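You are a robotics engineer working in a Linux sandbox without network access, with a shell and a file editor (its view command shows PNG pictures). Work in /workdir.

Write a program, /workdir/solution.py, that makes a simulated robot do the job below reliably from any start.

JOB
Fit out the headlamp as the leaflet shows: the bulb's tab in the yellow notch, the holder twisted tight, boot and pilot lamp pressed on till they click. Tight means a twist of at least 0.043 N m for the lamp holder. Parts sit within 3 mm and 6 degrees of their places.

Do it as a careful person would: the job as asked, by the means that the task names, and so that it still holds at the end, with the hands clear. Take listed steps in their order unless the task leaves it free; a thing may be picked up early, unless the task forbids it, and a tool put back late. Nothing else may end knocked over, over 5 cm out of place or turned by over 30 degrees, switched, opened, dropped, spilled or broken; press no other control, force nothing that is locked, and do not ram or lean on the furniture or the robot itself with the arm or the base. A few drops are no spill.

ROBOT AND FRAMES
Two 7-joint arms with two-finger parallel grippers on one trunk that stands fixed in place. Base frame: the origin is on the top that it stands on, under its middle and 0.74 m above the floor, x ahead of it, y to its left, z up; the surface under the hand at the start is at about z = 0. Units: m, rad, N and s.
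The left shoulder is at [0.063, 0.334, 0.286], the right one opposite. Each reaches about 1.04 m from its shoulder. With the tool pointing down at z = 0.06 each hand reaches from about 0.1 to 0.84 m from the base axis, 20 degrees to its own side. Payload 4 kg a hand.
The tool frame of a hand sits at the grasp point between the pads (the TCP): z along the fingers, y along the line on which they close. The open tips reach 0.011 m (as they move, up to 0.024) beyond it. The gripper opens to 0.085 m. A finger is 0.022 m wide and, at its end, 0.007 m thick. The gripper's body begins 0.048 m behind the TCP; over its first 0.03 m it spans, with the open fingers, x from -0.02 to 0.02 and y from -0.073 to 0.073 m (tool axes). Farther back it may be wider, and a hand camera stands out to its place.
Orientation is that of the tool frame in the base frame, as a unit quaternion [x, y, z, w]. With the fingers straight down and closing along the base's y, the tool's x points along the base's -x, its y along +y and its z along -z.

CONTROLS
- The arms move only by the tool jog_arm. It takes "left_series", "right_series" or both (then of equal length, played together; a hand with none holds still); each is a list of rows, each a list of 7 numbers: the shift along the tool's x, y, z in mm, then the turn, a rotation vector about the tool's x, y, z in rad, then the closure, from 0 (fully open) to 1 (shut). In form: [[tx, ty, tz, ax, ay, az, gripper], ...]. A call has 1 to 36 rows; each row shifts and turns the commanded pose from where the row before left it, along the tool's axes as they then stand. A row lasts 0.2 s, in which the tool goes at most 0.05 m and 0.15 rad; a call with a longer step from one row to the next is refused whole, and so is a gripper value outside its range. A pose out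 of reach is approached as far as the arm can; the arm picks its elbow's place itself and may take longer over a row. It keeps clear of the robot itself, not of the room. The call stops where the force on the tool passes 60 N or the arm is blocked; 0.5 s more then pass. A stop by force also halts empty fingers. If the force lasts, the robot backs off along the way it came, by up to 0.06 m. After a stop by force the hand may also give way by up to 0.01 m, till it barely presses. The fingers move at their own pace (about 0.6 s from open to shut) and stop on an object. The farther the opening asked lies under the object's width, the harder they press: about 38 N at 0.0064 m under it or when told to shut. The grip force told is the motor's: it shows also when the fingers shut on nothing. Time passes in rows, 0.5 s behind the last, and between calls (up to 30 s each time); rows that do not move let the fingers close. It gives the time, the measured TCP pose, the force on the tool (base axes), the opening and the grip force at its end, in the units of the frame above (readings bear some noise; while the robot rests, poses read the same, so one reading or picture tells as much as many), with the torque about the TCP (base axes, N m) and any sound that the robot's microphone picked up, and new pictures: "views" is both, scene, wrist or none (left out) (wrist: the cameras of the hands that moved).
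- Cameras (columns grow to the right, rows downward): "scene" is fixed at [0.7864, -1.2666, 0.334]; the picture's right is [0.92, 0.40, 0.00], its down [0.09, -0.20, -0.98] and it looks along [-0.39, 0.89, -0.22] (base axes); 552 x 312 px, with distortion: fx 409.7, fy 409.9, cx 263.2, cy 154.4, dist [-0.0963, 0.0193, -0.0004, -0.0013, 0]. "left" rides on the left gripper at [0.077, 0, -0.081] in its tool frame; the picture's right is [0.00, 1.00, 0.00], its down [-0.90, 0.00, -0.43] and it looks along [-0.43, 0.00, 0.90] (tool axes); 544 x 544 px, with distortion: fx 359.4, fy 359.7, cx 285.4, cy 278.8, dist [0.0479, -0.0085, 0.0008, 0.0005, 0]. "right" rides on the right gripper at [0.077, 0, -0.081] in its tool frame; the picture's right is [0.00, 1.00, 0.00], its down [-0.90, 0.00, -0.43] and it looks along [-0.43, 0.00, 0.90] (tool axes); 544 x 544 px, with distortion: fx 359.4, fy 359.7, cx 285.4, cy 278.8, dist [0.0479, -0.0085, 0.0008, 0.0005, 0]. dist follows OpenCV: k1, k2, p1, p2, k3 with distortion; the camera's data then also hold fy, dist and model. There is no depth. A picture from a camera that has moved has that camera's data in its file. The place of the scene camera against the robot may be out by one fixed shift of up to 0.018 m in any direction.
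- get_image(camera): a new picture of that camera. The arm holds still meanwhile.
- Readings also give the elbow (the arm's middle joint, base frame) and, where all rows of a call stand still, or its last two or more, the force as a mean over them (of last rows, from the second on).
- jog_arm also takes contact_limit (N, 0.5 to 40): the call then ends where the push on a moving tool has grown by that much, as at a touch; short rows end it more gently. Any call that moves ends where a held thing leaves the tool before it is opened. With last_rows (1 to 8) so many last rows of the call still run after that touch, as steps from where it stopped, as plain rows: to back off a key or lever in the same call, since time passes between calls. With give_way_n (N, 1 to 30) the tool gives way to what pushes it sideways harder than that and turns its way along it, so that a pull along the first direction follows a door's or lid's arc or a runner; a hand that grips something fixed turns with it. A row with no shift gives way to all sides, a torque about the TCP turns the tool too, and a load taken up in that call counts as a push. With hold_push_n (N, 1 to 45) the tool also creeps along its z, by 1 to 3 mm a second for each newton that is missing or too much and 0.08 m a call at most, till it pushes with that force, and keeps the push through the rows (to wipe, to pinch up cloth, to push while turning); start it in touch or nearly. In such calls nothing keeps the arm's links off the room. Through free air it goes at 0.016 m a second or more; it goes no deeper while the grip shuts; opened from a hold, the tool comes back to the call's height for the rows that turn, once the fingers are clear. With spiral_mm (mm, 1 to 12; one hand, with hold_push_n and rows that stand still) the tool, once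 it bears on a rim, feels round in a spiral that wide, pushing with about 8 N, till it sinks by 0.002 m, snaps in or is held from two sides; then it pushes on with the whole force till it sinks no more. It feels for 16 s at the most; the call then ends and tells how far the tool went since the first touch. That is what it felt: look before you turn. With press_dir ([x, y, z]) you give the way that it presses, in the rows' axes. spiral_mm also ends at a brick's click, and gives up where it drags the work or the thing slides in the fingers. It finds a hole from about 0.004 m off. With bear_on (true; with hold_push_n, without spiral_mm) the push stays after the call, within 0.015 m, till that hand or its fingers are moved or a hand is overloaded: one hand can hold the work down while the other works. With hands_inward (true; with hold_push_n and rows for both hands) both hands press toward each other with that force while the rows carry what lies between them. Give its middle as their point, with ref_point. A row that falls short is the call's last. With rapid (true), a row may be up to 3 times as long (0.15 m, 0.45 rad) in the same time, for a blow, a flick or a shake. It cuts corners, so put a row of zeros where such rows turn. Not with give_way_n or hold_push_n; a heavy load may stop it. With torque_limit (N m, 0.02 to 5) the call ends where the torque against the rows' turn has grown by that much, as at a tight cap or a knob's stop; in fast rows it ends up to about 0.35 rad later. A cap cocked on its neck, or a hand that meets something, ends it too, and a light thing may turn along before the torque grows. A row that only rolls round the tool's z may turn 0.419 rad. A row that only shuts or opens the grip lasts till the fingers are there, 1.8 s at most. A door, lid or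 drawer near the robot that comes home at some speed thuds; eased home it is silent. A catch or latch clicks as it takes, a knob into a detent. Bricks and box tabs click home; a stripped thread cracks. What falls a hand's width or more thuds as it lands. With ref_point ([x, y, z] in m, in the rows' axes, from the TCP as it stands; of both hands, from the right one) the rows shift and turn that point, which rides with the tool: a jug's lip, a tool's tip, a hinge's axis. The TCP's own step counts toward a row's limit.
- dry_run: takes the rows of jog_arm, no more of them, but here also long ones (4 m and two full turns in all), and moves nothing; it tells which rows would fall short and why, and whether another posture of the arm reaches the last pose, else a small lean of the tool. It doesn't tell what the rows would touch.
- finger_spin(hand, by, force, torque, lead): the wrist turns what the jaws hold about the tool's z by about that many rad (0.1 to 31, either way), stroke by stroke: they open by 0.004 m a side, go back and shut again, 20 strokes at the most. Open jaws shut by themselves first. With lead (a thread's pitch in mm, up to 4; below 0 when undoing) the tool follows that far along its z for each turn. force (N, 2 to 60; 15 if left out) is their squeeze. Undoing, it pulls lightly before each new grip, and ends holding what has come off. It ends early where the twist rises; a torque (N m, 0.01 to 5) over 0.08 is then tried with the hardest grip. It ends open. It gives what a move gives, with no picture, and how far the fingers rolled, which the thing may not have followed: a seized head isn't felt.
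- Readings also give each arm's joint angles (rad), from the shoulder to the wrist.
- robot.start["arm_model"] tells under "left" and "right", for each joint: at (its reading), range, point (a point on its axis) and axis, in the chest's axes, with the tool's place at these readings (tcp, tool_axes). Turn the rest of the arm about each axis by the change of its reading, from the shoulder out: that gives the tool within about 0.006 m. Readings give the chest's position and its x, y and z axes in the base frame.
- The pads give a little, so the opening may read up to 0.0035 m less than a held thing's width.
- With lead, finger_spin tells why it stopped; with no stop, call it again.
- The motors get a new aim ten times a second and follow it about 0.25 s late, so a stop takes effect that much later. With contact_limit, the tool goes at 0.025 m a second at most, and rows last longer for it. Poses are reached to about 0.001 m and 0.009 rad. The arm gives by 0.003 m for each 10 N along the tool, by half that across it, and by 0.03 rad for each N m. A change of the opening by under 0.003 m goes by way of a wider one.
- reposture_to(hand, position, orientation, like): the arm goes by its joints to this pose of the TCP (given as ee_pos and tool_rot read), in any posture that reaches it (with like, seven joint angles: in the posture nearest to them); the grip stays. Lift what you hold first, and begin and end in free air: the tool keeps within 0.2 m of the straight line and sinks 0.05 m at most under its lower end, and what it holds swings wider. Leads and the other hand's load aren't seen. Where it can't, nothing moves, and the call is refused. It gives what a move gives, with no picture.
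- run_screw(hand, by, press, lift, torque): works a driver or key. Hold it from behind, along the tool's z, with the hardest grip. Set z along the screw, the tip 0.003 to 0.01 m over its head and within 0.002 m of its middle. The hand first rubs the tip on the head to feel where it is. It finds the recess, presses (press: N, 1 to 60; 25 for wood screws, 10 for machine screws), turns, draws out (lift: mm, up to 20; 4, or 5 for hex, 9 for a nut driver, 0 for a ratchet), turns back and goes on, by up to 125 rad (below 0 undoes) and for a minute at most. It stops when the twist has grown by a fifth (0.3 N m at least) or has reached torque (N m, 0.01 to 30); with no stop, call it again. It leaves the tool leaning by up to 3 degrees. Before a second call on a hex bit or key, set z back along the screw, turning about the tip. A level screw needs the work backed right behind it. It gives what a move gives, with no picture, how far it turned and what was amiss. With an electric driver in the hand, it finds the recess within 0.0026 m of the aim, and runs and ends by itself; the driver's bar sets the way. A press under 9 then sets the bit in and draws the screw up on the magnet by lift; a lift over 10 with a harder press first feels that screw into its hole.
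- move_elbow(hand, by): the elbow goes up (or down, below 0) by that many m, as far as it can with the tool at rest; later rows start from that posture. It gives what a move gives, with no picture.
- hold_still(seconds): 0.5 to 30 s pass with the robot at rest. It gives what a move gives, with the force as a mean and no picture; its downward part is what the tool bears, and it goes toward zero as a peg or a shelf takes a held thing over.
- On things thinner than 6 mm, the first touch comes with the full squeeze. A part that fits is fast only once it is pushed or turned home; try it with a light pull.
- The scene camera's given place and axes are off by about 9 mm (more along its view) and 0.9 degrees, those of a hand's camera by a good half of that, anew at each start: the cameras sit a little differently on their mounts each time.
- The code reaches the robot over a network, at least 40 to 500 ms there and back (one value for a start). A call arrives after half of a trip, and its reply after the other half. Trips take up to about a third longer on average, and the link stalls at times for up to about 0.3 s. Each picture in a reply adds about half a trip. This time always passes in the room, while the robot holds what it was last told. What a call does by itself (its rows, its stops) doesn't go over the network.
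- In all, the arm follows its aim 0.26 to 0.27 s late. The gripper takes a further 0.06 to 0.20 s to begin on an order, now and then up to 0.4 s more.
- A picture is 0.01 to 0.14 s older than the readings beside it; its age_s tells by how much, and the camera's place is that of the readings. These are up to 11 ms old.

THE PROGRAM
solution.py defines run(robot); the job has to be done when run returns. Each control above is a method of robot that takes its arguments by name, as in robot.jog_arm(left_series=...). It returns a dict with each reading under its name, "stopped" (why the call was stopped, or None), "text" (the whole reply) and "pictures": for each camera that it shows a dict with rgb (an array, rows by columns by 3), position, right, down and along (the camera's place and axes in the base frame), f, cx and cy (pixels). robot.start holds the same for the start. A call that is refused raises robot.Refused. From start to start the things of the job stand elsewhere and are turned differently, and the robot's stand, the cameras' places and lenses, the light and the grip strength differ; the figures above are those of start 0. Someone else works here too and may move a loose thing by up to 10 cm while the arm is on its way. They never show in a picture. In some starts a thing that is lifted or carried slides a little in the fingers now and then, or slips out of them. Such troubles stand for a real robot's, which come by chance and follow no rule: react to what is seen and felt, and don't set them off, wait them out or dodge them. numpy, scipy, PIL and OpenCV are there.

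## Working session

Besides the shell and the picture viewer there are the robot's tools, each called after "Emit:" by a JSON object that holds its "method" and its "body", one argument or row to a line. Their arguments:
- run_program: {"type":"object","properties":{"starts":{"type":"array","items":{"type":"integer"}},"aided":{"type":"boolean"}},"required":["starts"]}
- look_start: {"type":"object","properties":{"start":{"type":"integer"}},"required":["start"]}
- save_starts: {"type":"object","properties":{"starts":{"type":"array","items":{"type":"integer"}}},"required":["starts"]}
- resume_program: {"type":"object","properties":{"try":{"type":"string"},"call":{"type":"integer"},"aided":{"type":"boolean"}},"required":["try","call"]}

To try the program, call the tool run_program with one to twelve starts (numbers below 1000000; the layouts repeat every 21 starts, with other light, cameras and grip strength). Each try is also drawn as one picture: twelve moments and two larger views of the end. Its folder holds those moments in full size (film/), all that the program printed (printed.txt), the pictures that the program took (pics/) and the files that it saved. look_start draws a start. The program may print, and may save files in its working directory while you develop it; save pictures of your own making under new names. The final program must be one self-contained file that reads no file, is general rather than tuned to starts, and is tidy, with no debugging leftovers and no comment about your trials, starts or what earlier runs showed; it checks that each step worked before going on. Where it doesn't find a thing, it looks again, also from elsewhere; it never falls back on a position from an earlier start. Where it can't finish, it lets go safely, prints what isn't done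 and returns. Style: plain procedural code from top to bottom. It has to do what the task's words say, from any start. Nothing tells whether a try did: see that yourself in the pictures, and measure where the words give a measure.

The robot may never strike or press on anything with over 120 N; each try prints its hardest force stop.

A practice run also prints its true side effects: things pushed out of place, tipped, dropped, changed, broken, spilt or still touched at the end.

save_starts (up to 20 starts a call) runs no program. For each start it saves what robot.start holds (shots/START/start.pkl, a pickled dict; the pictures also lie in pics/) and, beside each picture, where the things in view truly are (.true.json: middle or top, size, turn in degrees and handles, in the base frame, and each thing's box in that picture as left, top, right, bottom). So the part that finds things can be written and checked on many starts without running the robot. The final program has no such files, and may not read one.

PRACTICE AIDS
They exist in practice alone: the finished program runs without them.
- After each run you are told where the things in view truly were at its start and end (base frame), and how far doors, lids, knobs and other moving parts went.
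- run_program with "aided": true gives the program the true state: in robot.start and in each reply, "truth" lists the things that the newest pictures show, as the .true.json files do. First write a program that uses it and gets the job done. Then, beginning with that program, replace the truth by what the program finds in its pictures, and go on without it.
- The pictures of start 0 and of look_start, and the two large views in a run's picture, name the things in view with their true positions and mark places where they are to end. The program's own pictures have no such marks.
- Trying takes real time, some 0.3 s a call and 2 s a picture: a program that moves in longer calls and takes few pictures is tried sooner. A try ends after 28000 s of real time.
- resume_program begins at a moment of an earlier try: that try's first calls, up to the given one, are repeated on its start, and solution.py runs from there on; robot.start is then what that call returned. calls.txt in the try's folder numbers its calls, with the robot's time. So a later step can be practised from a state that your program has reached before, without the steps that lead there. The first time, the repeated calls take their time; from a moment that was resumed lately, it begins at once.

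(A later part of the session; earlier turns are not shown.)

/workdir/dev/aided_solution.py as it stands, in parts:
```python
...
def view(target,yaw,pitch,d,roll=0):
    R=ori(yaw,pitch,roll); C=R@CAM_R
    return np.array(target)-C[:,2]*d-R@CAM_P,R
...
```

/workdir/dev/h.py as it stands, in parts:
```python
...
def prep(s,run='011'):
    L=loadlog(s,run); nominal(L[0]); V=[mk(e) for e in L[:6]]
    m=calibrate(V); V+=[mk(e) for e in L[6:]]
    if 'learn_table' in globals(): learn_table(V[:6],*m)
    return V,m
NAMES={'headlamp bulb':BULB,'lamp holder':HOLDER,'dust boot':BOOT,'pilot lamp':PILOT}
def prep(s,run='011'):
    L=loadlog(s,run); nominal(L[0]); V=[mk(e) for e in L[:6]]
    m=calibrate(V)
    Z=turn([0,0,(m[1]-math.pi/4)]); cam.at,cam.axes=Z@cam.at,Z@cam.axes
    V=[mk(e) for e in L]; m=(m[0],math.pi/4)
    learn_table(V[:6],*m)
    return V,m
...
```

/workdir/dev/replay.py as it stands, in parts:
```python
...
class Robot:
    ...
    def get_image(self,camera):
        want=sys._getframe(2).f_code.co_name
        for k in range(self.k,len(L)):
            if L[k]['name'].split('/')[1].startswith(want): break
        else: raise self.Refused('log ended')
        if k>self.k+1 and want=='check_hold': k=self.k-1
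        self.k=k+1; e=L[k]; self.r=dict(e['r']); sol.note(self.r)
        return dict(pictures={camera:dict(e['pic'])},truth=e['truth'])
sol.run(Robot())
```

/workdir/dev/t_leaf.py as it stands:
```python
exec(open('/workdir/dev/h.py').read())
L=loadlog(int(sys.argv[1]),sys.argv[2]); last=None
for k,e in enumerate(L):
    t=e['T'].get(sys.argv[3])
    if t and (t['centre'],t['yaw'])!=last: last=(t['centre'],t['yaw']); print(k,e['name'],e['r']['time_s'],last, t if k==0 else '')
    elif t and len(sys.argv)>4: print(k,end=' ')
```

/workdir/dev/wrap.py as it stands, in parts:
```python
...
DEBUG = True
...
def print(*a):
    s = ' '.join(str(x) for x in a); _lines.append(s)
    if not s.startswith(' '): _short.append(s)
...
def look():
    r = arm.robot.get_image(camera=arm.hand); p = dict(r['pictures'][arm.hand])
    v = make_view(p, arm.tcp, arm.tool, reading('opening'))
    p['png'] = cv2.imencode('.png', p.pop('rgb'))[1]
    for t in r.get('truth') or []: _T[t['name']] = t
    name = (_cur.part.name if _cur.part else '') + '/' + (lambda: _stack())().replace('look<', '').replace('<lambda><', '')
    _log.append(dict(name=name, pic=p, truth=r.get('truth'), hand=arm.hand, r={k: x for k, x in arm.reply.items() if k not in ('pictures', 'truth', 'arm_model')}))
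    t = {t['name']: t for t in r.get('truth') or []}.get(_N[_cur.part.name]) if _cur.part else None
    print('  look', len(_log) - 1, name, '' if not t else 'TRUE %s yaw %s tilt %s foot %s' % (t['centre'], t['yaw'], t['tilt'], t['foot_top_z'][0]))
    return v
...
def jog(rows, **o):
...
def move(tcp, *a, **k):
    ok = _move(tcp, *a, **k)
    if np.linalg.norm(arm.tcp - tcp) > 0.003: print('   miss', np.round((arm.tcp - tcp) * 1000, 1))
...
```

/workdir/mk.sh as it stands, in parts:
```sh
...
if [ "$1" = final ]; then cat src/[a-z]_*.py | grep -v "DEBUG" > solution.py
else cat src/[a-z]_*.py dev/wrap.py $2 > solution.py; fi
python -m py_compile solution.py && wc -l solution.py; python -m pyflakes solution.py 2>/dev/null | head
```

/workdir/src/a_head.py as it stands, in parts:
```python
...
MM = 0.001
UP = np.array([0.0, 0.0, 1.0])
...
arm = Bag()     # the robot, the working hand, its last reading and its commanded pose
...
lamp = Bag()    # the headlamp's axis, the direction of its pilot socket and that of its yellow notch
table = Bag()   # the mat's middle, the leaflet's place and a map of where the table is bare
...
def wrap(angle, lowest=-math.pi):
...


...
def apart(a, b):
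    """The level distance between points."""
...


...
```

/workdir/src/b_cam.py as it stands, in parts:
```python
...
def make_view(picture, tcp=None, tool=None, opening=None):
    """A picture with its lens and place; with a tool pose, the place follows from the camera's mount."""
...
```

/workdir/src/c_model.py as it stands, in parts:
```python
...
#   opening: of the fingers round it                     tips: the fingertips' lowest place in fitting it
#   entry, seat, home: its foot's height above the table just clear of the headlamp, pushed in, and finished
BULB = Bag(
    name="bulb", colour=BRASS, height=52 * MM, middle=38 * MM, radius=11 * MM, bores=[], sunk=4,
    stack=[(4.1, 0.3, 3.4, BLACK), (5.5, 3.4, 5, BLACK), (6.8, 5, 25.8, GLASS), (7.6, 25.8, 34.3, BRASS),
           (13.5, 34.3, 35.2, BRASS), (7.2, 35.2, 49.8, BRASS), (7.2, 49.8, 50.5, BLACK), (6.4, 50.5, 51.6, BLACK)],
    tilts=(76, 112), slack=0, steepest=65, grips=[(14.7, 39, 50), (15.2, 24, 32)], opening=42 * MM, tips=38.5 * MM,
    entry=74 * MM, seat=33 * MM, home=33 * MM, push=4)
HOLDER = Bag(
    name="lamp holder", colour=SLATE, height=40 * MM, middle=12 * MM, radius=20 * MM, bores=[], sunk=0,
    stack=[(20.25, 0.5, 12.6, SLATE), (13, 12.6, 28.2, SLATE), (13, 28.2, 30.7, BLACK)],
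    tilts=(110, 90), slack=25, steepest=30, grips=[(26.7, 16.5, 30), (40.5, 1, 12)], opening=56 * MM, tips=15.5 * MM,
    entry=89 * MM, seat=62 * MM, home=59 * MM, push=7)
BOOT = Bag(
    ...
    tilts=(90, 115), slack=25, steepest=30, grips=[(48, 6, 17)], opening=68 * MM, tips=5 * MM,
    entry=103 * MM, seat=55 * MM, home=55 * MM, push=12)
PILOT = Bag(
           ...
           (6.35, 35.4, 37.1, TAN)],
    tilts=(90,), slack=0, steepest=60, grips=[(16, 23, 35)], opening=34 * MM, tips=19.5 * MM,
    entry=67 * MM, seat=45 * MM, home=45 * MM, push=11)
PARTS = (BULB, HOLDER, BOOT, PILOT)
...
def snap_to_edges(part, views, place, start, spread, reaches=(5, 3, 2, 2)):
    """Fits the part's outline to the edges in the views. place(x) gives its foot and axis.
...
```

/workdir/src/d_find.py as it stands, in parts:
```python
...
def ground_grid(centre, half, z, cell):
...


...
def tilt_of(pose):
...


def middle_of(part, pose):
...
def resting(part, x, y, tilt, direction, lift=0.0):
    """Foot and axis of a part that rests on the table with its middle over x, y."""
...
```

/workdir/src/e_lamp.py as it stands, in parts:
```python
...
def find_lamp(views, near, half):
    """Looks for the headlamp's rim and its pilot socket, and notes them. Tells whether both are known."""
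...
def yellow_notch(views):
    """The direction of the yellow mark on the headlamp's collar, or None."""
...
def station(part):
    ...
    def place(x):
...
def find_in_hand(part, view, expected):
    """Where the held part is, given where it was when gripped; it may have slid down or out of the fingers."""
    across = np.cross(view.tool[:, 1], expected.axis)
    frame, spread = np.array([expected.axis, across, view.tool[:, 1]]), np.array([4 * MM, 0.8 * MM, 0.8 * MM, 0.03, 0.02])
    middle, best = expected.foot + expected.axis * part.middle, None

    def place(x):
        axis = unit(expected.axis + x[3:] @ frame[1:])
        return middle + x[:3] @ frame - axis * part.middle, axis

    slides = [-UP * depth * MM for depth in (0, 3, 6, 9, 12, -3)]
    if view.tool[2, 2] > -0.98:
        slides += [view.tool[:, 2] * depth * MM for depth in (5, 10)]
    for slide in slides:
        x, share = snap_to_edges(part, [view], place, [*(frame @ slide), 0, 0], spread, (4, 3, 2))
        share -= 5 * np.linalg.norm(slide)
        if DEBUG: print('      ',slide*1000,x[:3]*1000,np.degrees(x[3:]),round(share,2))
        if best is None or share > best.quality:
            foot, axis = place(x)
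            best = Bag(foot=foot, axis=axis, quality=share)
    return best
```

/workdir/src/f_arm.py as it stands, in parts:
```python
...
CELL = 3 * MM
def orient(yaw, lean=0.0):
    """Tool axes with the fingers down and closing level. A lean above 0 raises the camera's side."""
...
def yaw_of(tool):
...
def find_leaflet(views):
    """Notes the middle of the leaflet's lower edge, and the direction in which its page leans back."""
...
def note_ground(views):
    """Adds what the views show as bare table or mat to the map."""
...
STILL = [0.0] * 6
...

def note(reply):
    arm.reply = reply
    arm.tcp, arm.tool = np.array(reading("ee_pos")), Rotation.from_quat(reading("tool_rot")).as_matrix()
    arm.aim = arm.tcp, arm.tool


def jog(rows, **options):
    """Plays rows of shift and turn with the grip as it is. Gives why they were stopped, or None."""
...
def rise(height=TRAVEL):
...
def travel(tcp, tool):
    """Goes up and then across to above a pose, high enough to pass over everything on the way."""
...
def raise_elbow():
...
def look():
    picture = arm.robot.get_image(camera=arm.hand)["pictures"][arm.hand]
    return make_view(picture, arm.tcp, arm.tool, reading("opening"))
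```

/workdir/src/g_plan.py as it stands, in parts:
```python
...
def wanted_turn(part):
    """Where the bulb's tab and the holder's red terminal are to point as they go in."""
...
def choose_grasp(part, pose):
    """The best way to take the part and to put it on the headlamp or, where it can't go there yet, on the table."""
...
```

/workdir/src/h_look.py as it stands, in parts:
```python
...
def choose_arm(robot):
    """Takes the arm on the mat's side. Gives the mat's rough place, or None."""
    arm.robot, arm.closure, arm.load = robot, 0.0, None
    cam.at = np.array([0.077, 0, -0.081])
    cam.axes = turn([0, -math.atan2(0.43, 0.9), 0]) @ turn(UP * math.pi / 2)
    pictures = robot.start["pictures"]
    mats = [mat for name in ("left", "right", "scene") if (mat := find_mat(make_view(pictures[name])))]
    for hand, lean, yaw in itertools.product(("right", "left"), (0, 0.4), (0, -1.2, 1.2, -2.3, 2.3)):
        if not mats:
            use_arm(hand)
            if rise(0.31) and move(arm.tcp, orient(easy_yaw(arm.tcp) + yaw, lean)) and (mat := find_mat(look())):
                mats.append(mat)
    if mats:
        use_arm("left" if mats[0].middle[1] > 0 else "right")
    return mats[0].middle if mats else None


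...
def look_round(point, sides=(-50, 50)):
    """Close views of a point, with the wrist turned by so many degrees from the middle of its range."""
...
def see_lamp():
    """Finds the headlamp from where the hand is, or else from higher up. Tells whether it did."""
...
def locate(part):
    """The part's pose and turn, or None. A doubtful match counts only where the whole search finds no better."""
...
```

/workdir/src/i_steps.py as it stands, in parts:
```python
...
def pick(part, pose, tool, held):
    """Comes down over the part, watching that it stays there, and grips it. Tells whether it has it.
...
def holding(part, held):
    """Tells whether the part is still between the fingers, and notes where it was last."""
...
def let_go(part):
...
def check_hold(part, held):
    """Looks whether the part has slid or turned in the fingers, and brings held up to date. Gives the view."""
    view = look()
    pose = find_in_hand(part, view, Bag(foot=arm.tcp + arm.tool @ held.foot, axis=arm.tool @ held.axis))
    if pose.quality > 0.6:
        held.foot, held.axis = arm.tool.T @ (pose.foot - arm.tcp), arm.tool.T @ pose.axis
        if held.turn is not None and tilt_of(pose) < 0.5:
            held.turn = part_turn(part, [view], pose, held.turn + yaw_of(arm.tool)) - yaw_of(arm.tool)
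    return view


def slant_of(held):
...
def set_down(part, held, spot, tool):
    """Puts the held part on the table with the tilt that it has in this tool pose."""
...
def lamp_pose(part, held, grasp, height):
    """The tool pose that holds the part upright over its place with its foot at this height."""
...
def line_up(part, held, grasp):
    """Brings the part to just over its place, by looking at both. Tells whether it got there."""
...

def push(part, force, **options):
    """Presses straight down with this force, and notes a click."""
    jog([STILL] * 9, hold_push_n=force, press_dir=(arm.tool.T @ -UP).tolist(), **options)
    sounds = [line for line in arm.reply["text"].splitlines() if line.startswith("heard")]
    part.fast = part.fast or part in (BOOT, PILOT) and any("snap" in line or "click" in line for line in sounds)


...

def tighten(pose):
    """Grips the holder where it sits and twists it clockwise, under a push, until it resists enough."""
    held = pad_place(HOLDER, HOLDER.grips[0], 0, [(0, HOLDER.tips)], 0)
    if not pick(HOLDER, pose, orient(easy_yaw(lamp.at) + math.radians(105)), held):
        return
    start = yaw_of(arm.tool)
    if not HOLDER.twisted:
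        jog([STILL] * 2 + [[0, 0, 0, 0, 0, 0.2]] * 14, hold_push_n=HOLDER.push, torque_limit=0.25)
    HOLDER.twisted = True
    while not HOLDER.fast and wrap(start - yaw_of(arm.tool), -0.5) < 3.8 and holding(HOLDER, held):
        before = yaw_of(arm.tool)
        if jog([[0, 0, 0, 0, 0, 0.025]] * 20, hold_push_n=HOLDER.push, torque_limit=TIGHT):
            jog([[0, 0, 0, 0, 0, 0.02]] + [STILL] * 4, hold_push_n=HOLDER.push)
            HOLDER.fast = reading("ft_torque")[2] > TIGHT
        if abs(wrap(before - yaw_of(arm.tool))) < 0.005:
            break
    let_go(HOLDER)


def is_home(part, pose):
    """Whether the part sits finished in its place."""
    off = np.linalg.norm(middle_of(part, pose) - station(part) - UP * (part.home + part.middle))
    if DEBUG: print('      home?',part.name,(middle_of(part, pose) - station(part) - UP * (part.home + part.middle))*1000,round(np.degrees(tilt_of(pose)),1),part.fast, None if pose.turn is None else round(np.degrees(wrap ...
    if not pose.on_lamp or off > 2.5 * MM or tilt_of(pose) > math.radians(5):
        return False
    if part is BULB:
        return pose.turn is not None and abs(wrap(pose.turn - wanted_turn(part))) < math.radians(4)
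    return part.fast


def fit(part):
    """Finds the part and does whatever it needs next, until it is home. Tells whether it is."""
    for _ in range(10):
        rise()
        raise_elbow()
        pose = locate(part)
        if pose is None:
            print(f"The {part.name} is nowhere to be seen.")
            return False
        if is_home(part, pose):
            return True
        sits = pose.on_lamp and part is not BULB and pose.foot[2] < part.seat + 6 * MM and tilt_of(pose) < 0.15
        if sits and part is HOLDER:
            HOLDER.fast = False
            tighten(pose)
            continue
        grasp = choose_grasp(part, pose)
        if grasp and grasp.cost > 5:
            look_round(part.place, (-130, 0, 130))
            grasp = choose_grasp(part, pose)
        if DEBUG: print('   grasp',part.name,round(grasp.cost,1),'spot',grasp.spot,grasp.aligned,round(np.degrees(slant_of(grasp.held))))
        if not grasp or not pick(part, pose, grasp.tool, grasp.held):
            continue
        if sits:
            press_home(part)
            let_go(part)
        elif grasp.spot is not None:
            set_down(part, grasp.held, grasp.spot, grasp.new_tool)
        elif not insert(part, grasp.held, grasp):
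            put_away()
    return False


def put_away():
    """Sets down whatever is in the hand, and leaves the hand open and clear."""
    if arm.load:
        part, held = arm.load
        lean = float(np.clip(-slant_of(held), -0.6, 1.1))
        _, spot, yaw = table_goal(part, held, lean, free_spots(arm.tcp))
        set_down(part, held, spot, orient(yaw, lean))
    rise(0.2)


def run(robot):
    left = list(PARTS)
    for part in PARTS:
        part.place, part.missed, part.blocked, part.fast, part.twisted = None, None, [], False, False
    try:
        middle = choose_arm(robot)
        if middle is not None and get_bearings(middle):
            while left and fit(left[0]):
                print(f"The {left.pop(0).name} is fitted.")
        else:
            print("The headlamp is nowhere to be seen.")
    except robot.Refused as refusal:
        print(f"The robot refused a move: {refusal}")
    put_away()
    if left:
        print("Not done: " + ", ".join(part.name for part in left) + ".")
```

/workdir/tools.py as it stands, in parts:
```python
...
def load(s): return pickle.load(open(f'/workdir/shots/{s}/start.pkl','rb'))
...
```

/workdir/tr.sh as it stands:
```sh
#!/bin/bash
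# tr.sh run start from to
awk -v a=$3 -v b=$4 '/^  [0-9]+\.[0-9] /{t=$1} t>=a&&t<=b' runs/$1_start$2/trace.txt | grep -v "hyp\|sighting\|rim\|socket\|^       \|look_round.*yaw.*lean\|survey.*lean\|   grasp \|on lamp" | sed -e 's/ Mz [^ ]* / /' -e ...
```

```bash
cd /workdir; ./tr.sh 015 102 492 531 230| grep -v "lamp True\|look \|home?\|grasp"; echo; ./tr.sh 015 102 122 170 150 | grep -v "lamp True"; echo; ./tr.sh 015 104 250 275 150| grep -v "lamp True\|look "
```

```text
  492.2 line_up<insert<insert 1  [ 476.6 -504.7  129.7] yaw -200 lean 8 F [0.1, 0.9, 0.3] op 0.0481 
   held [-0.2  0.3 26.2] slant -7.8 turn None
  494.8 line_up<insert<insert 1  [ 477.4 -503.1  129.6] yaw -200 lean 8 F [-0.1, 0.2, -0.5] op 0.0481 
   held [-0.1  0.3 26.2] slant -7.7 turn None
  499.0 insert<insert<fit 4 {cl: 6} [ 477.3 -502.    95.4] yaw -200 lean 8 F [2.7, 1.8, -0.5] op 0.0481 [' 4 (right hand): the force on the tool changed by as much as was asked; the commanded pose now l']
  501.6 push<insert<insert 9 {hp: 12} [ 477.2 -502.4   80.9] yaw -200 lean 8 F [-1.9, 5.1, 7.4] op 0.0481 ['heard: snap']
  503.7 fingers<let_go<insert 1  [ 477.2 -502.5   80.8] yaw -200 lean 8 F [0.0, 0.8, -0.1] op 0.0679 
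  504.9 rise<let_go<insert 2  [ 477.1 -503.8  156.9] yaw -200 lean 8 F [-0.2, 0.0, -0.7] op 0.0679 
   miss [-0.1 -1.3 -3.1]
t511 dust b lamp [ 479. -504.   53.] tilt 1 q1.9
  516.7 travel<pick<fit 7  [ 479.2 -504.2  160.5] yaw -200 lean -0 F [0.1, -0.8, -0.5] op 0.0679 
  517.8 pick<fit 1  [ 478.4 -503.2  124.9] yaw -200 lean -0 F [0.9, -0.8, -0.5] op 0.0679 
      again [0.09 0.19] 0.8 0.71
  521.0 pick<fit 4 {cl: 4} [ 478.6 -502.3   77.7] yaw -200 lean -0 F [0.1, -0.1, -0.5] op 0.0679 
      again [ 0.02 -0.08] 1.05 0.46
  522.6 pick<fit 1 {cl: 4} [ 479.2 -503.5   78.2] yaw -200 lean -0 F [-0.4, -0.3, 0.0] op 0.0679 
  524.0 fingers<pick<fit 1  [ 479.6 -503.2   78.4] yaw -200 lean -0 F [-0.2, 0.6, 0.4] op 0.0478 
  525.4 fingers<let_go<fit 1  [ 479.6 -503.1   78.3] yaw -200 lean -0 F [-0.6, -0.2, 0.2] op 0.0685 
  527.5 rise<let_go<fit 3  [ 480.3 -502.8  159.3] yaw -200 lean -0 F [-0.5, -0.8, 0.2] op 0.0685 

  123.7 travel<pick<fit 31  [ 387.5 -451.6  160.6] yaw 87 lean -36 F [0.8, 0.6, -0.1] op 0.0416 
  125.1 pick<fit 3  [ 386.1 -451.5   74.8] yaw 87 lean -36 F [0.2, 0.4, 0.2] op 0.0416 
  look 22 pick<fit TRUE [0.386, -0.417, 0.011] yaw -41.0 tilt 75 foot -0.012
      again [-0.88 -0.19] 0.95 0.73
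  128.4 pick<fit 4 {cl: 4} [ 386.5 -451.9   29.1] yaw 87 lean -36 F [1.0, 0.1, -0.3] op 0.0416 
  look 23 pick<fit TRUE [0.386, -0.417, 0.011] yaw -41.0 tilt 75 foot -0.012
      again [-0.11 -1.05] 1.09 0.77
  130.6 fingers<pick<fit 1  [ 386.5 -451.5   29.2] yaw 87 lean -36 F [-0.4, 0.6, 0.8] op 0.0147 
  132.3 rise<travel<insert 4  [ 385.8 -451.2  160.2] yaw 87 lean -36 F [0.8, -0.4, 0.2] op 0.0147 
  134.9 travel<insert<insert 9  [ 481.5 -493.1  160.5] yaw 80 lean 26 F [0.0, 0.3, -0.4] op 0.0147 
  look 24 see_lamp<insert TRUE [0.48, -0.492, 0.121] yaw -81.0 tilt 14 foot 0.092
  look 25 check_hold<insert TRUE [0.48, -0.492, 0.121] yaw -81.0 tilt 14 foot 0.092
   held [-33.3   0.3  53.8] slant -40.3 turn None
  138.5 travel<insert<insert 2  [ 481.7 -492.2  159.9] yaw 80 lean 40 F [0.1, 0.5, -0.5] op 0.0147 
  139.5 line_up<insert<insert 1  [ 481.3 -493.   136.4] yaw 80 lean 40 F [0.7, -0.5, 0.1] op 0.0147 
  look 26 check_hold<line_up TRUE [0.478, -0.502, 0.099] yaw -82.0 tilt 1 foot 0.072
   held [-32.7   0.4  52.9] slant -40.0 turn None
  142.7 insert<insert<fit 3 {cl: 6} [ 481.6 -492.4  106. ] yaw 80 lean 40 F [0.6, 0.0, 0.5] op 0.0147 
  145.4 push<insert<insert 9 {hp: 4} [ 481.1 -492.5  100.2] yaw 80 lean 40 F [-0.1, 0.8, 3.2] op 0.0147 
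  look 27 check_hold<insert TRUE [0.478, -0.501, 0.062] yaw -82.0 tilt 1 foot 0.036
   held [-31.6   0.5  52. ] slant -39.6 turn None
  147.8 rise<travel<insert 2  [ 480.8 -492.2  159.6] yaw 80 lean 40 F [0.5, 0.2, -0.6] op 0.0147 
  149.0 travel<insert<insert 2  [ 481.9 -493.   159.5] yaw 80 lean 26 F [0.0, -0.5, 0.0] op 0.0147 
  look 28 see_lamp<insert TRUE [0.48, -0.493, 0.12] yaw -82.0 tilt 14 foot 0.091
  look 29 check_hold<insert TRUE [0.48, -0.492, 0.12] yaw -82.0 tilt 14 foot 0.091
   held [-33.7   0.4  55. ] slant -39.9 turn None
  152.1 travel<insert<insert 2  [ 481.8 -491.6  159.4] yaw 80 lean 40 F [-0.3, -0.8, -0.2] op 0.0147 
  153.1 line_up<insert<insert 1  [ 481.3 -492.3  136.9] yaw 80 lean 40 F [-0.7, -0.1, -0.2] op 0.0147 
  look 30 check_hold<line_up TRUE [0.478, -0.501, 0.099] yaw -82.0 tilt 1 foot 0.073
   held [-32.5   0.4  52.7] slant -39.9 turn None
  156.7 insert<insert<fit 3 {cl: 6} [ 481.4 -492.   106.1] yaw 80 lean 40 F [-0.2, 0.1, 0.1] op 0.0147 
  159.3 push<insert<insert 9 {hp: 4} [ 482.  -492.2  100.2] yaw 80 lean 40 F [-0.2, -0.7, 5.7] op 0.0147 
  look 31 check_hold<insert TRUE [0.479, -0.501, 0.062] yaw -82.0 tilt 1 foot 0.036
   held [-30.8   0.5  50.5] slant -40.0 turn None
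  161.7 rise<travel<insert 2  [ 481.9 -491.3  159. ] yaw 80 lean 40 F [-0.9, -0.3, -0.1] op 0.0147 
  162.8 travel<insert<insert 2  [ 482.1 -493.5  159.2] yaw 80 lean 25 F [-0.5, -0.2, 0.4] op 0.0147 
  look 32 see_lamp<insert TRUE [0.481, -0.493, 0.12] yaw -81.0 tilt 14 foot 0.091
  look 33 check_hold<insert TRUE [0.48, -0.493, 0.12] yaw -81.0 tilt 14 foot 0.09
   held [-33.2   0.5  53.8] slant -40.3 turn None
  166.4 travel<insert<insert 2  [ 481.7 -492.3  159.3] yaw 80 lean 40 F [-0.3, 0.1, 0.2] op 0.0147 
  167.4 line_up<insert<insert 1  [ 480.5 -492.8  136.2] yaw 80 lean 40 F [-0.1, 0.2, 1.0] op 0.0147 
  look 34 check_hold<line_up TRUE [0.477, -0.501, 0.098] yaw -82.0 tilt 1 foot 0.072
   held [-32.7   0.4  52.8] slant -40.0 turn None

  250.5 line_up<insert<insert 1  [ 480.2 -513.   131. ] yaw -237 lean -0 F [-0.2, -0.2, 0.7] op 0.0266 
   held [-1.2 -0.1 41.5] slant 0.2 turn 101.8
  252.3 line_up<insert<insert 1  [ 480.2 -513.1  131. ] yaw -237 lean -0 F [0.0, 0.1, -1.5] op 0.0266 
   held [-1.2 -0.1 41.6] slant 0.2 turn 102.8
  254.0 line_up<insert<insert 1  [ 479.9 -512.   131.9] yaw -238 lean -0 F [0.5, -0.4, -0.3] op 0.0266 
   held [-1.2 -0.2 41.6] slant 0.2 turn 101.8
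  256.2 insert<insert<fit 2 {cl: 6} [ 481.  -512.9  115.1] yaw -237 lean -0 F [0.7, -0.2, -0.3] op 0.0266 
  258.7 push<insert<insert 9 {hp: 7} [ 481.5 -513.3  110.1] yaw -237 lean -0 F [-0.8, 0.1, 7.9] op 0.0266 
   held [-1.5 -0.3 41.1] slant -0.2 turn 102.8
  260.7 rise<travel<insert 2  [ 480.2 -513.5  155.8] yaw -237 lean -0 F [-0.5, -0.4, -0.3] op 0.0266 
   miss [-1.3 -0.2 -4.2]
  261.6 travel<insert<insert 1  [ 480.1 -511.7  159.8] yaw -238 lean -0 F [-0.4, -0.9, 0.0] op 0.0266 
   held [-1.7 -0.4 41.2] slant -0.3 turn 102.8
  263.8 line_up<insert<insert 1  [ 479.4 -511.2  129.6] yaw -238 lean -0 F [0.6, -0.1, 0.1] op 0.0266 
   held [-1.7 -0.5 41.3] slant -0.2 turn 103.7
  265.7 line_up<insert<insert 1  [ 480.1 -512.7  130.7] yaw -239 lean 0 F [0.0, 0.2, 0.6] op 0.0266 
   held [-1.7 -0.5 41.3] slant -0.2 turn 103.8
  268.0 insert<insert<fit 2 {cl: 6} [ 479.9 -511.7  115. ] yaw -239 lean -0 F [0.7, 0.2, 0.1] op 0.0266 
  270.5 push<insert<insert 9 {hp: 7} [ 480.7 -512.   110. ] yaw -239 lean 0 F [-0.4, -0.3, 6.6] op 0.0266 
   held [-1.7 -0.6 41.2] slant -0.3 turn 103.8
  272.5 rise<travel<insert 2  [ 478.8 -510.4  155.4] yaw -239 lean 0 F [0.4, -0.9, 0.0] op 0.0266 
   miss [-1.9  1.6 -4.6]
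  273.3 travel<insert<insert 1  [ 480.3 -513.1  160.3] yaw -239 lean 0 F [-0.8, -0.5, 0.1] op 0.0266 
   held [-1.7 -0.6 41.3] slant -0.0 turn 102.3
```

```bash
cd /workdir; grep -h -o "heard[^']*" runs/01[235]_start*/trace.txt | sort | uniq -c; cat > dev/t_q.py <<'E'
import glob,re,collections,numpy as np
Q=collections.defaultdict(list)
for f in sorted(glob.glob('/workdir/runs/01[2-9]_start*/trace.txt')+glob.glob('/workdir/runs/02*_start*/trace.txt')):
    cur=None
    for l in open(f):
        m=re.match(r'  look (\d+) ([a-z ]+)/check_hold<(\w+)(.*tilt (\d+))?',l)
        if m: cur=[m[2],m[3],m[1],m[5],[]]
        elif cur and l.startswith('       ['): cur[4].append(float(l.split()[-1]))
        elif cur and 'held' in l:
            sl=float(l.split('slant')[1].split()[0]); q=max(cur[4]); Q[cur[0],abs(sl)>20].append(q)
            if q<0.62: print(f.split('/')[3],cur[:4],'slant',sl,q)
            cur=None
for k,v in sorted(Q.items()): print(k,len(v),np.percentile(v,[0,5,25,50]).round(2))
E
python dev/t_q.py; python dev/t_leaf.py 102 015 "pilot lamp" | cut -c1-100 | head -4;  ./tr.sh 015 104 33 45 170; ./tr.sh 015 101 120 132 170
```

```text
     22 heard: snap
      6 heard: thud
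      1 heard: thud, thud, thud
012_start3 ['bulb', 'set_down', '13', '76'] slant 99.8 0.59
012_start3 ['bulb', 'set_down', '14', '76'] slant 99.8 0.55
012_start3 ['bulb', 'set_down', '28', '76'] slant 100.0 0.57
012_start3 ['bulb', 'set_down', '29', '76'] slant 100.0 0.54
012_start3 ['bulb', 'set_down', '37', '76'] slant 106.1 0.56
012_start3 ['bulb', 'set_down', '46', '75'] slant 106.2 0.56
012_start3 ['bulb', 'set_down', '47', '75'] slant 105.8 0.6
012_start3 ['bulb', 'set_down', '55', '75'] slant 106.5 0.58
012_start3 ['bulb', 'set_down', '56', '75'] slant 106.5 0.6
012_start3 ['bulb', 'set_down', '73', '76'] slant 105.8 0.55
012_start3 ['bulb', 'set_down', '91', '76'] slant 100.4 0.55
012_start3 ['bulb', 'set_down', '92', '76'] slant 100.4 0.53
013_start29 ['bulb', 'insert', '18', '6'] slant 30.9 0.56
013_start3 ['bulb', 'set_down', '20', '76'] slant 106.1 0.53
013_start3 ['bulb', 'set_down', '21', '75'] slant 106.1 0.58
015_start100 ['bulb', 'insert', '36', '6'] slant -0.4 0.5
015_start100 ['bulb', 'line_up', '37', '6'] slant -0.4 0.59
015_start100 ['bulb', 'line_up', '38', '6'] slant -0.4 0.56
015_start100 ['bulb', 'insert', '39', '6'] slant -1.1 0.61
015_start101 ['bulb', 'set_down', '33', '75'] slant 83.8 0.56
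015_start101 ['bulb', 'set_down', '34', '75'] slant 83.8 0.55
015_start101 ['bulb', 'line_up', '45', '1'] slant 59.2 0.61
015_start101 ['bulb', 'insert', '51', '5'] slant 1.0 0.6
015_start103 ['dust boot', 'insert', '94', '12'] slant 0.1 0.57
015_start103 ['dust boot', 'insert', '98', '11'] slant -0.9 0.58
015_start103 ['dust boot', 'insert', '102', '11'] slant -1.4 0.59
015_start104 ['pilot lamp', 'insert', '137', '43'] slant 7.7 0.54
015_start104 ['pilot lamp', 'line_up', '138', '43'] slant 7.7 0.53
015_start104 ['pilot lamp', 'line_up', '139', '43'] slant 7.7 0.53
015_start107 ['bulb', 'insert', '25', '35'] slant 59.0 0.56
('bulb', False) 57 [0.5  0.6  0.72 0.85]
('bulb', True) 57 [0.53 0.55 0.58 0.68]
('dust boot', False) 50 [0.57 0.61 0.76 0.8 ]
('lamp holder', False) 83 [0.63 0.82 0.9  0.93]
('lamp holder', True) 4 [0.65 0.66 0.7  0.72]
('pilot lamp', False) 22 [0.53 0.53 0.95 0.97]
('pilot lamp', True) 10 [0.92 0.93 0.96 0.98]
0 /survey<get_bearings 1.6 ([0.402, -0.354, 0.019], -116.0) {'name': 'pilot lamp', 'centre': [0.402,
10 bulb/look_round<search_lamp 61.1 ([0.406, -0.336, 0.008], 169.0) 
103 pilot lamp/look_round<search_lamp 570.8 ([0.608, -0.501, 0.011], -88.0) 
117 pilot lamp/check_hold<set_down 644.8 ([0.47, -0.35, 0.138], -149.0) 
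  38.5 travel<pick<fit 16  [ 425.  -362.7  159.8] yaw -110 lean -0 F [0.5, -0.3, -0.7] op 0.0426 
  39.5 pick<fit 2  [ 426.3 -362.9  107. ] yaw -110 lean -0 F [0.2, -0.2, 0.6] op 0.0426 
  look 8 pick<fit TRUE [0.426, -0.361, 0.026] yaw 128.0 tilt 0 foot 0.0
      again [-0.58  0.73] 1.06 0.84
  42.4 pick<fit 4 {cl: 4} [ 423.8 -361.8   62.4] yaw -110 lean -0 F [-0.1, -0.7, 0.3] op 0.0426 
  look 9 pick<fit TRUE [0.419, -0.319, 0.01] yaw 173.0 tilt 75 foot -0.015
      again [0. 0.] -1.46 0.0
pick failed
  44.1 rise<fit 3  [ 423.4 -361.8  161.9] yaw -110 lean -0 F [0.0, 0.0, 0.3] op 0.0426 
  look 24 look_round<fit TRUE [0.403, -0.395, 0.011] yaw -69.0 tilt 75 foot -0.011
grasp cost 8.3 lean -8->-8 [ 334. -582.    0.]
  126.8 travel<pick<fit 15  [ 386.8 -383.9  160.7] yaw -209 lean -8 F [-0.7, -0.1, 0.5] op 0.0425 
  127.8 pick<fit 2  [ 385.9 -383.1   83.3] yaw -209 lean -8 F [-0.4, -1.2, -0.6] op 0.0425 
  look 25 pick<fit TRUE [0.403, -0.395, 0.011] yaw -69.0 tilt 75 foot -0.011
      again [ 1.04 -0.35] 1.48 0.65
  130.1 pick<fit 4 {cl: 4} [ 386.4 -385.6   60.3] yaw -209 lean -8 F [0.4, 0.0, 1.6] op 0.0425 [' 3 (right hand): the force on the tool changed by as much as was asked; t
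   miss [-1.6 -1.5 20.6]
pick failed
  131.3 rise<fit 3  [ 387.6 -385.   163. ] yaw -209 lean -8 F [-0.6, 0.2, 0.2] op 0.0425 
   miss [1.2 0.6 3. ]
```

```bash
cd /workdir; cat > dev/t_home.py <<'E'
import glob,re,sys
for f in sorted(glob.glob('/workdir/runs/%s_start*/trace.txt'%sys.argv[1])):
    last=None; ly=None
    for l in open(f):
        if 'look' in l and 'TRUE' in l: last=l.split('TRUE')[1].strip()
        if l.startswith('   lamp True'): ly=l.split()[-1]
        if l.startswith('t') and ' lamp [' in l: q=l.split()[-1]; on=True
        elif l.startswith('t') and ' at [' in l: on=False
        if 'home? '+sys.argv[2] in l and on: print(f.split('/')[3][:12].ljust(12),last[last.index(']')-5:],'| lamp',ly,'|',l.split(sys.argv[2])[1].strip().replace('False',''),q)
E
python dev/t_home.py '01[235]' bulb
```

```text
012_start0   0.059] yaw -45.0 tilt 0 foot 0.033 | lamp -48.3 | [-0.25 -0.04 -0.9 ] 0.2  3 q1.9
012_start16  0.059] yaw -42.0 tilt 0 foot 0.033 | lamp -45.3 | [ 0.34 -0.52  0.78] 0.6  3 q2.3
013_start16  0.059] yaw -40.0 tilt 0 foot 0.033 | lamp -44.8 | [-0.22 -0.2  -1.75] 0.3  5 q2.2
013_start16  0.059] yaw -45.0 tilt 0 foot 0.033 | lamp -44.8 | [-0.06 -0.34 -1.66] 0.4  0 q2.2
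013_start23  0.059] yaw 49.0 tilt 0 foot 0.033 | lamp 45.8 | [-0.38 -0.02 -0.1 ] 1.3  2 q1.6
013_start28  0.059] yaw -48.0 tilt 0 foot 0.033 | lamp -44.6 | [-0.33 -0.46 -0.89] 0.2  -3 q2.1
013_start29  0.059] yaw -42.0 tilt 0 foot 0.033 | lamp -40.9 | [-0.4  -0.39  0.72] 1.0  -2 q1.8
013_start3   0.061] yaw -19.0 tilt 6 foot 0.034 | lamp -47.1 | [0.5  0.72 3.19] 0.7  28 q1.9
013_start3   0.059] yaw -47.0 tilt 0 foot 0.033 | lamp -47.1 | [-0.7  -0.22 -0.52] 0.7  -1 q2.1
013_start32  0.059] yaw -48.0 tilt 0 foot 0.033 | lamp -50.3 | [-0.32  0.02 -2.45] 0.3  1 q2.0
015_start100 0.061] yaw 131.0 tilt 7 foot 0.033 | lamp -45.6 | [-0.52 -0.3  -0.27] 0.7  175 q1.5
015_start100 0.059] yaw -47.0 tilt 0 foot 0.033 | lamp -45.0 | [-0.6  -0.18 -0.23] 0.4  -1 q1.9
015_start101 0.061] yaw 79.0 tilt 6 foot 0.034 | lamp -43.0 | [-0.95 -0.7   3.47] 0.9  123 q1.8
015_start101 0.059] yaw -40.0 tilt 0 foot 0.033 | lamp -43.3 | [-0.25 -0.14 -0.14] 0.4  2 q1.9
015_start102 0.059] yaw -41.0 tilt 0 foot 0.033 | lamp -40.3 | [-0.61 -0.2  -2.  ] 0.4  -2 q2.0
015_start103 0.059] yaw -46.0 tilt 0 foot 0.033 | lamp -47.9 | [-0.05 -0.26 -0.85] 0.8  2 q2.0
015_start104 0.061] yaw 89.0 tilt 6 foot 0.034 | lamp -45.1 | [-1.11  0.28  2.81] 1.1  134 q2.0
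015_start104 0.059] yaw -45.0 tilt 0 foot 0.033 | lamp -45.5 | [-0.6  -0.6  -0.13] 0.4  0 q2.2
015_start107 0.061] yaw 102.0 tilt 6 foot 0.034 | lamp 47.8 | [-0.71 -0.19  0.78] 0.9  54 q2.0
015_start107 0.059] yaw 48.0 tilt 0 foot 0.033 | lamp 47.8 | [-0.21 -0.79 -0.42] 0.9  1 q2.0
```

```bash
cd /workdir; python - <<'E'
def sub(f,a,b):
    s=open(f).read(); assert s.count(a)==1,(f,a,s.count(a)); open(f,'w').write(s.replace(a,b))
f='src/i_steps.py'
s=open(f).read()
a=s.index('def push('); b=s.index('def tighten')
s=s[:a]+'''def push(force, **options):
    jog([STILL] * 9, hold_push_n=force, press_dir=(arm.tool.T @ -UP).tolist(), **options)


def insert(part, held, grasp):
    """Carries the part to the headlamp, and pushes it into its place. Lets go only once it is in."""
    def proud():
        return (arm.tcp + arm.tool @ held.foot)[2] - part.seat

    for attempt in range(3):
        tcp, tool = lamp_pose(part, held, grasp, part.entry)
        travel(tcp, orient(yaw_of(tool), np.clip(-slant_of(held), -0.45, 0.45)))
        if not holding(part, held) or not see_lamp():
            return
        check_hold(part, held)
        tcp, tool = lamp_pose(part, held, grasp, part.entry)
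        if apart(tcp, arm.tcp) > 0.015 or abs(slant_of(held)) > 0.45:
            travel(tcp, tool)
        if not line_up(part, held, grasp):
            continue
        arm.clicked = False
        free = move(*lamp_pose(part, held, grasp, part.seat + 12 * MM), step=0.012, contact_limit=6)
        if free and part is BULB and grasp.aligned:
            check_hold(part, held)
            move(*lamp_pose(part, held, grasp, part.seat + 8 * MM), contact_limit=4)
        push(part.push, **({"spiral_mm": 4} if attempt and not (free and part is BULB) else {}))
        if not arm.clicked and proud() > part.leeway and holding(part, held):
            check_hold(part, held)
        for force in (18, 26):
            if part.clicks and not arm.clicked and proud() < part.leeway:
                push(force)
        if holding(part, held) and (arm.clicked if part.clicks else proud() < part.leeway):
            let_go(part)
            part.place, part.seated, part.fast = station(part), True, part.clicks
            return


'''+s[b:]
a=s.index('def is_home'); b=s.index('def put_away')
s=s[:a]+'''def is_home(part, pose):
    """Whether the part sits finished in its place."""
    off = middle_of(part, pose) - station(part) - UP * (part.home + part.middle)
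    if DEBUG: print('      home?',part.name,off*1000,round(np.degrees(tilt_of(pose)),1),part.fast, None if pose.turn is None else round(np.degrees(wrap(pose.turn-wanted_turn(part)))))
    if not pose.on_lamp or part.clicks:
        return pose.on_lamp and part.fast
    if math.hypot(off[0], off[1]) > 2.5 * MM or off[2] > 2.5 * MM or tilt_of(pose) > math.radians(5):
        return False
    if part is BULB:
        return pose.turn is not None and abs(wrap(pose.turn - wanted_turn(part))) < math.radians(3.5)
    return part.fast


def fit(part):
    """Finds the part and does whatever it needs next, until it is home. Tells whether it is."""
    for _ in range(12):
        rise()
        raise_elbow()
        pose = locate(part)
        if pose is None:
            print(f"The {part.name} is nowhere to be seen.")
            return False
        if is_home(part, pose):
            return True
        part.fast = False
        if part is HOLDER and part.seated and pose.on_lamp and pose.foot[2] < part.seat + 5 * MM:
            tighten(pose)
            continue
        part.seated = part.twisted = False
        grasp = choose_grasp(part, pose)
        if grasp is None or grasp.cost > 5:
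            look_round(part.place, (-130, 0, 130))
            grasp = choose_grasp(part, pose)
        if grasp is None:
            print(f"The {part.name} lies where it can't be gripped.")
            return False
        if pick(part, pose, grasp.tool, grasp.held):
            if grasp.spot is None:
                insert(part, grasp.held, grasp)
            else:
                set_down(part, grasp.held, grasp.spot, grasp.new_tool)
            put_away()
    return False


'''+s[b:]
open(f,'w').write(s)
sub(f,'''    """Sets down whatever is in the hand, and leaves the hand open and clear."""
    if arm.load:
''','''    """Sets whatever is still in the hand down on the table."""
    if arm.load and holding(*arm.load):
''')
sub(f,'''        set_down(part, held, spot, orient(yaw, lean))
    rise(0.2)
''','''        set_down(part, held, spot, orient(yaw, lean))
''')
sub(f,'''    put_away()
    if left:''','''    put_away()
    rise(0.2)
    if left:''')
sub(f,'''        part.place, part.missed, part.blocked, part.fast, part.twisted = None, None, [], False, False
''','''        part.place, part.missed, part.blocked = None, None, []
        part.seated = part.twisted = part.fast = False
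''')
sub(f,"    if pose.quality > 0.6:","    if pose.quality > 0.5:")
sub('src/f_arm.py','''    arm.aim = arm.tcp, arm.tool

''','''    arm.aim = arm.tcp, arm.tool
    listen(reply)

''')
sub('src/f_arm.py','''def note(reply):''','''def listen(reply):
    sounds = " ".join(line for line in reply["text"].splitlines() if line.startswith("heard"))
    arm.clicked = arm.clicked or "snap" in sounds or "click" in sounds


def note(reply):''')
sub('src/f_arm.py','''    picture = arm.robot.get_image(camera=arm.hand)["pictures"][arm.hand]
    return make_view(picture,''','''    reply = arm.robot.get_image(camera=arm.hand)
    listen(reply)
    return make_view(reply["pictures"][arm.hand],''')
sub('src/h_look.py',"arm.robot, arm.closure, arm.load = robot, 0.0, None","arm.robot, arm.closure, arm.load, arm.clicked = robot, 0.0, None, False")
sub('dev/wrap.py',"p = dict(r['pictures'][arm.hand])","p = dict(r['pictures'][arm.hand]); listen(r)")
sub('dev/replay.py',"truth=e['truth'])","truth=e['truth'],text='')")
c='src/c_model.py'
sub(c,"home=33 * MM, push=4)","home=33 * MM, push=4, leeway=10 * MM, clicks=False)")
sub(c,"home=59 * MM, push=7)","home=59 * MM, push=7, leeway=4 * MM, clicks=False)")
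sub(c,"home=55 * MM, push=12)","home=55 * MM, push=12, leeway=7 * MM, clicks=True)")
sub(c,"home=45 * MM, push=11)","home=45 * MM, push=11, leeway=5 * MM, clicks=True)")
sub(c,"grips=[(16, 23, 35)]","grips=[(16, 23, 35), (16.5, 16, 27)]")
sub(c,"pushed in, and finished\n","pushed in, and finished\n#   push: the force that seats it                        leeway: how far above its seat it is still in its hole\n")
s=open('src/e_lamp.py').read()
a=s.index('    slides = [-UP')
s=s[:a]+'''    slides = [-UP * depth * MM for depth in (0, 3, 6, 9, 12, -3)]
    if view.tool[2, 2] > -0.98:
        slides += [view.tool[:, 2] * depth * MM for depth in (5, 10)]
    for slide, swing in [(slide, 0) for slide in slides] + [(0 * UP, swing) for swing in (0.1, -0.1, 0.2, -0.2)]:
        x, share = snap_to_edges(part, [view], place, [*(frame @ slide), swing, 0], spread, (4, 3, 2))
        share -= 5 * np.linalg.norm(slide) + 0.6 * abs(swing)
        if DEBUG: print('      ',slide*1000,x[:3]*1000,np.degrees(x[3:]),round(share,2))
        if best is None or share > best.quality:
            foot, axis = place(x)
            best = Bag(foot=foot, axis=axis, quality=share)
    return best
'''
open('src/e_lamp.py','w').write(s)
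E
python -c "
import pickle; d=pickle.load(open('/workdir/shots/0/start.pkl','rb')); print('text' in d, list(d))"
cat > dev/t_plan.py <<'E'
exec(open('/workdir/dev/h.py').read())
def setup(s,run='011'):
    V,m=prep(s,run); lamp.at=m[0]; lamp.yaw_known=False; find_lamp(V[:6],m[0],0.12); lamp.notch=wrap(yellow_notch(V[:6])-lamp.yaw)
    side=np.sign(m[0][1]); arm.shoulder=np.array([0.06,0.33*side,0.286]); table.mat=m[0]; find_leaflet(V[:6]); table.grid=ground_grid(m[0],0.5,0,CELL); table.bare=np.zeros(table.grid.shape[:2],bool)
    arm.idle=np.array([0.458,-0.04,0.363] if side<0 else [0.5,-0.335,0.244])
    note_ground(V[:6]+[v for v in V if v.name.endswith('look1') or 'look_round' in v.name]); T={}
    for v in V[:6]: T.update(v.T)
    for n,p in NAMES.items(): p.place=np.array(T[n]['centre']); p.blocked=[]
    return V,T
def lean_of(R): return np.degrees(np.arctan2(R[2,0],-R[2,2]))
def show(part,pose,tag=''):
    t0=time.time(); part.place=middle_of(part,pose); g=choose_grasp(part,pose); mid=middle_of(part,pose)
    if g is None: print('  ',part.name,tag,None); return
    print('  %-5s %s cost %.1f lean %3.0f -> %3.0f %s stretch %.1f w%.0f t %.1f'%(part.name[:5],tag,g.cost,lean_of(g.tool),lean_of(g.new_tool),'lamp' if g.spot is None else '%s tilt %.0f'%(np.round(g.spot[:2]*1000),np.degrees(np.arccos(np.clip((g.new_tool@g.held.axis)[2],-1,1)))),g.held.stretch*1000,g.held.width*1000,time.time()-t0))
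    return g
E
cat > dev/t_lay.py <<'E'
exec(open('/workdir/dev/t_plan.py').read())
V,T=setup(28,'013')
for part in PARTS:
    for tilt,d in [(180,0)]+[(t,d) for t in part.tilts for d in (0,140)]:
        f,a=resting(part,0.47,-0.68,np.radians(tilt),np.radians(d)); show(part,Bag(foot=f,axis=a,turn=None),'%3d/%3d'%(tilt,d))
    part.place=None
E
python dev/t_lay.py
```

```text
True ['stopped', 'text', 'time_s', 'left_ee_pos', 'left_tool_rot', 'left_ft_force', 'left_ft_torque', 'left_opening', 'left_gripper_force', 'left_joint angles', 'left_elbow', 'right_ee_pos', 'right_tool_rot', 'right_ft_force', 'right_ft_torque', 'right_opening', 'right_gripper_force', 'right_joint angles', 'right_elbow', 'chest position', 'chest axes', 'pictures', 'arm_model']
  bulb  180/  0 cost 10.5 lean -45 ->  23 [ 526. -654.] tilt 112 stretch 6.6 w15 t 1.6
  bulb   76/  0 cost 7.1 lean -24 ->  52 lamp stretch 10.0 w15 t 1.8
  bulb   76/140 cost 6.5 lean  16 -> -60 lamp stretch 10.0 w15 t 1.2
  bulb  112/  0 cost 8.7 lean -16 ->  20 [ 526. -654.] tilt 76 stretch 9.6 w15 t 2.0
  bulb  112/140 cost 8.8 lean   8 -> -28 [ 310. -510.] tilt 76 stretch 8.6 w15 t 1.2
  lamp  180/  0 cost 10.0 lean -45 ->  25 [ 526. -654.] tilt 110 stretch 11.0 w40 t 2.4
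  lamp  110/  0 cost 5.8 lean -24 ->  61 [ 526. -654.] tilt 25 stretch 13.5 w27 t 2.1
  lamp  110/140 cost 8.6 lean   8 -> -12 [ 466. -342.] tilt 90 stretch 9.4 w27 t 1.6
  lamp   90/  0 cost 4.5 lean -24 ->  41 [ 490. -738.] tilt 25 stretch 12.9 w27 t 1.9
  lamp   90/140 cost 4.8 lean  16 -> -49 [ 310. -510.] tilt 25 stretch 12.9 w27 t 1.4
  dust  180/  0 cost 9.8 lean  24 -> -41 [ 526. -654.] tilt 115 stretch 11.0 w48 t 2.2
  dust   90/  0 cost 4.4 lean -30 ->  35 [ 490. -738.] tilt 25 stretch 11.0 w48 t 1.7
  dust   90/140 cost 5.5 lean  16 -> -49 [ 334. -582.] tilt 25 stretch 11.0 w48 t 1.2
  dust  115/  0 cost 6.1 lean -30 ->  60 [ 526. -654.] tilt 25 stretch 11.0 w48 t 3.1
  dust  115/140 cost 8.5 lean   8 -> -17 [ 466. -342.] tilt 90 stretch 11.0 w48 t 1.6
  pilot 180/  0 cost 11.4 lean -36 ->  54 [ 526. -654.] tilt 90 stretch 9.1 w16 t 0.9
  pilot  90/  0 cost 4.6 lean -30 ->  60 lamp stretch 5.2 w16 t 1.5
  pilot  90/140 cost 8.4 lean   0 ->   0 [ 466. -342.] tilt 90 stretch 12.0 w16 t 1.2
```

```bash
cd /workdir; ls; wc -l src/*; cat mk.sh
```

```text
__pycache__
dev
mk.sh
pics
runs
shots
show.py
solution.py
src
start0
tmp
tools.py
tr.sh
   81 src/a_head.py
  144 src/b_cam.py
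  167 src/c_model.py
  112 src/d_find.py
  192 src/e_lamp.py
  212 src/f_arm.py
  131 src/g_plan.py
  147 src/h_look.py
  234 src/i_steps.py
 1420 total
#!/bin/bash
# ./mk.sh dev [extra] | final
cd /workdir
if [ "$1" = final ]; then cat src/[a-z]_*.py | grep -v "DEBUG" > solution.py
else cat src/[a-z]_*.py dev/wrap.py $2 > solution.py; fi
python -m py_compile solution.py && wc -l solution.py; python -m pyflakes solution.py 2>/dev/null | head
```

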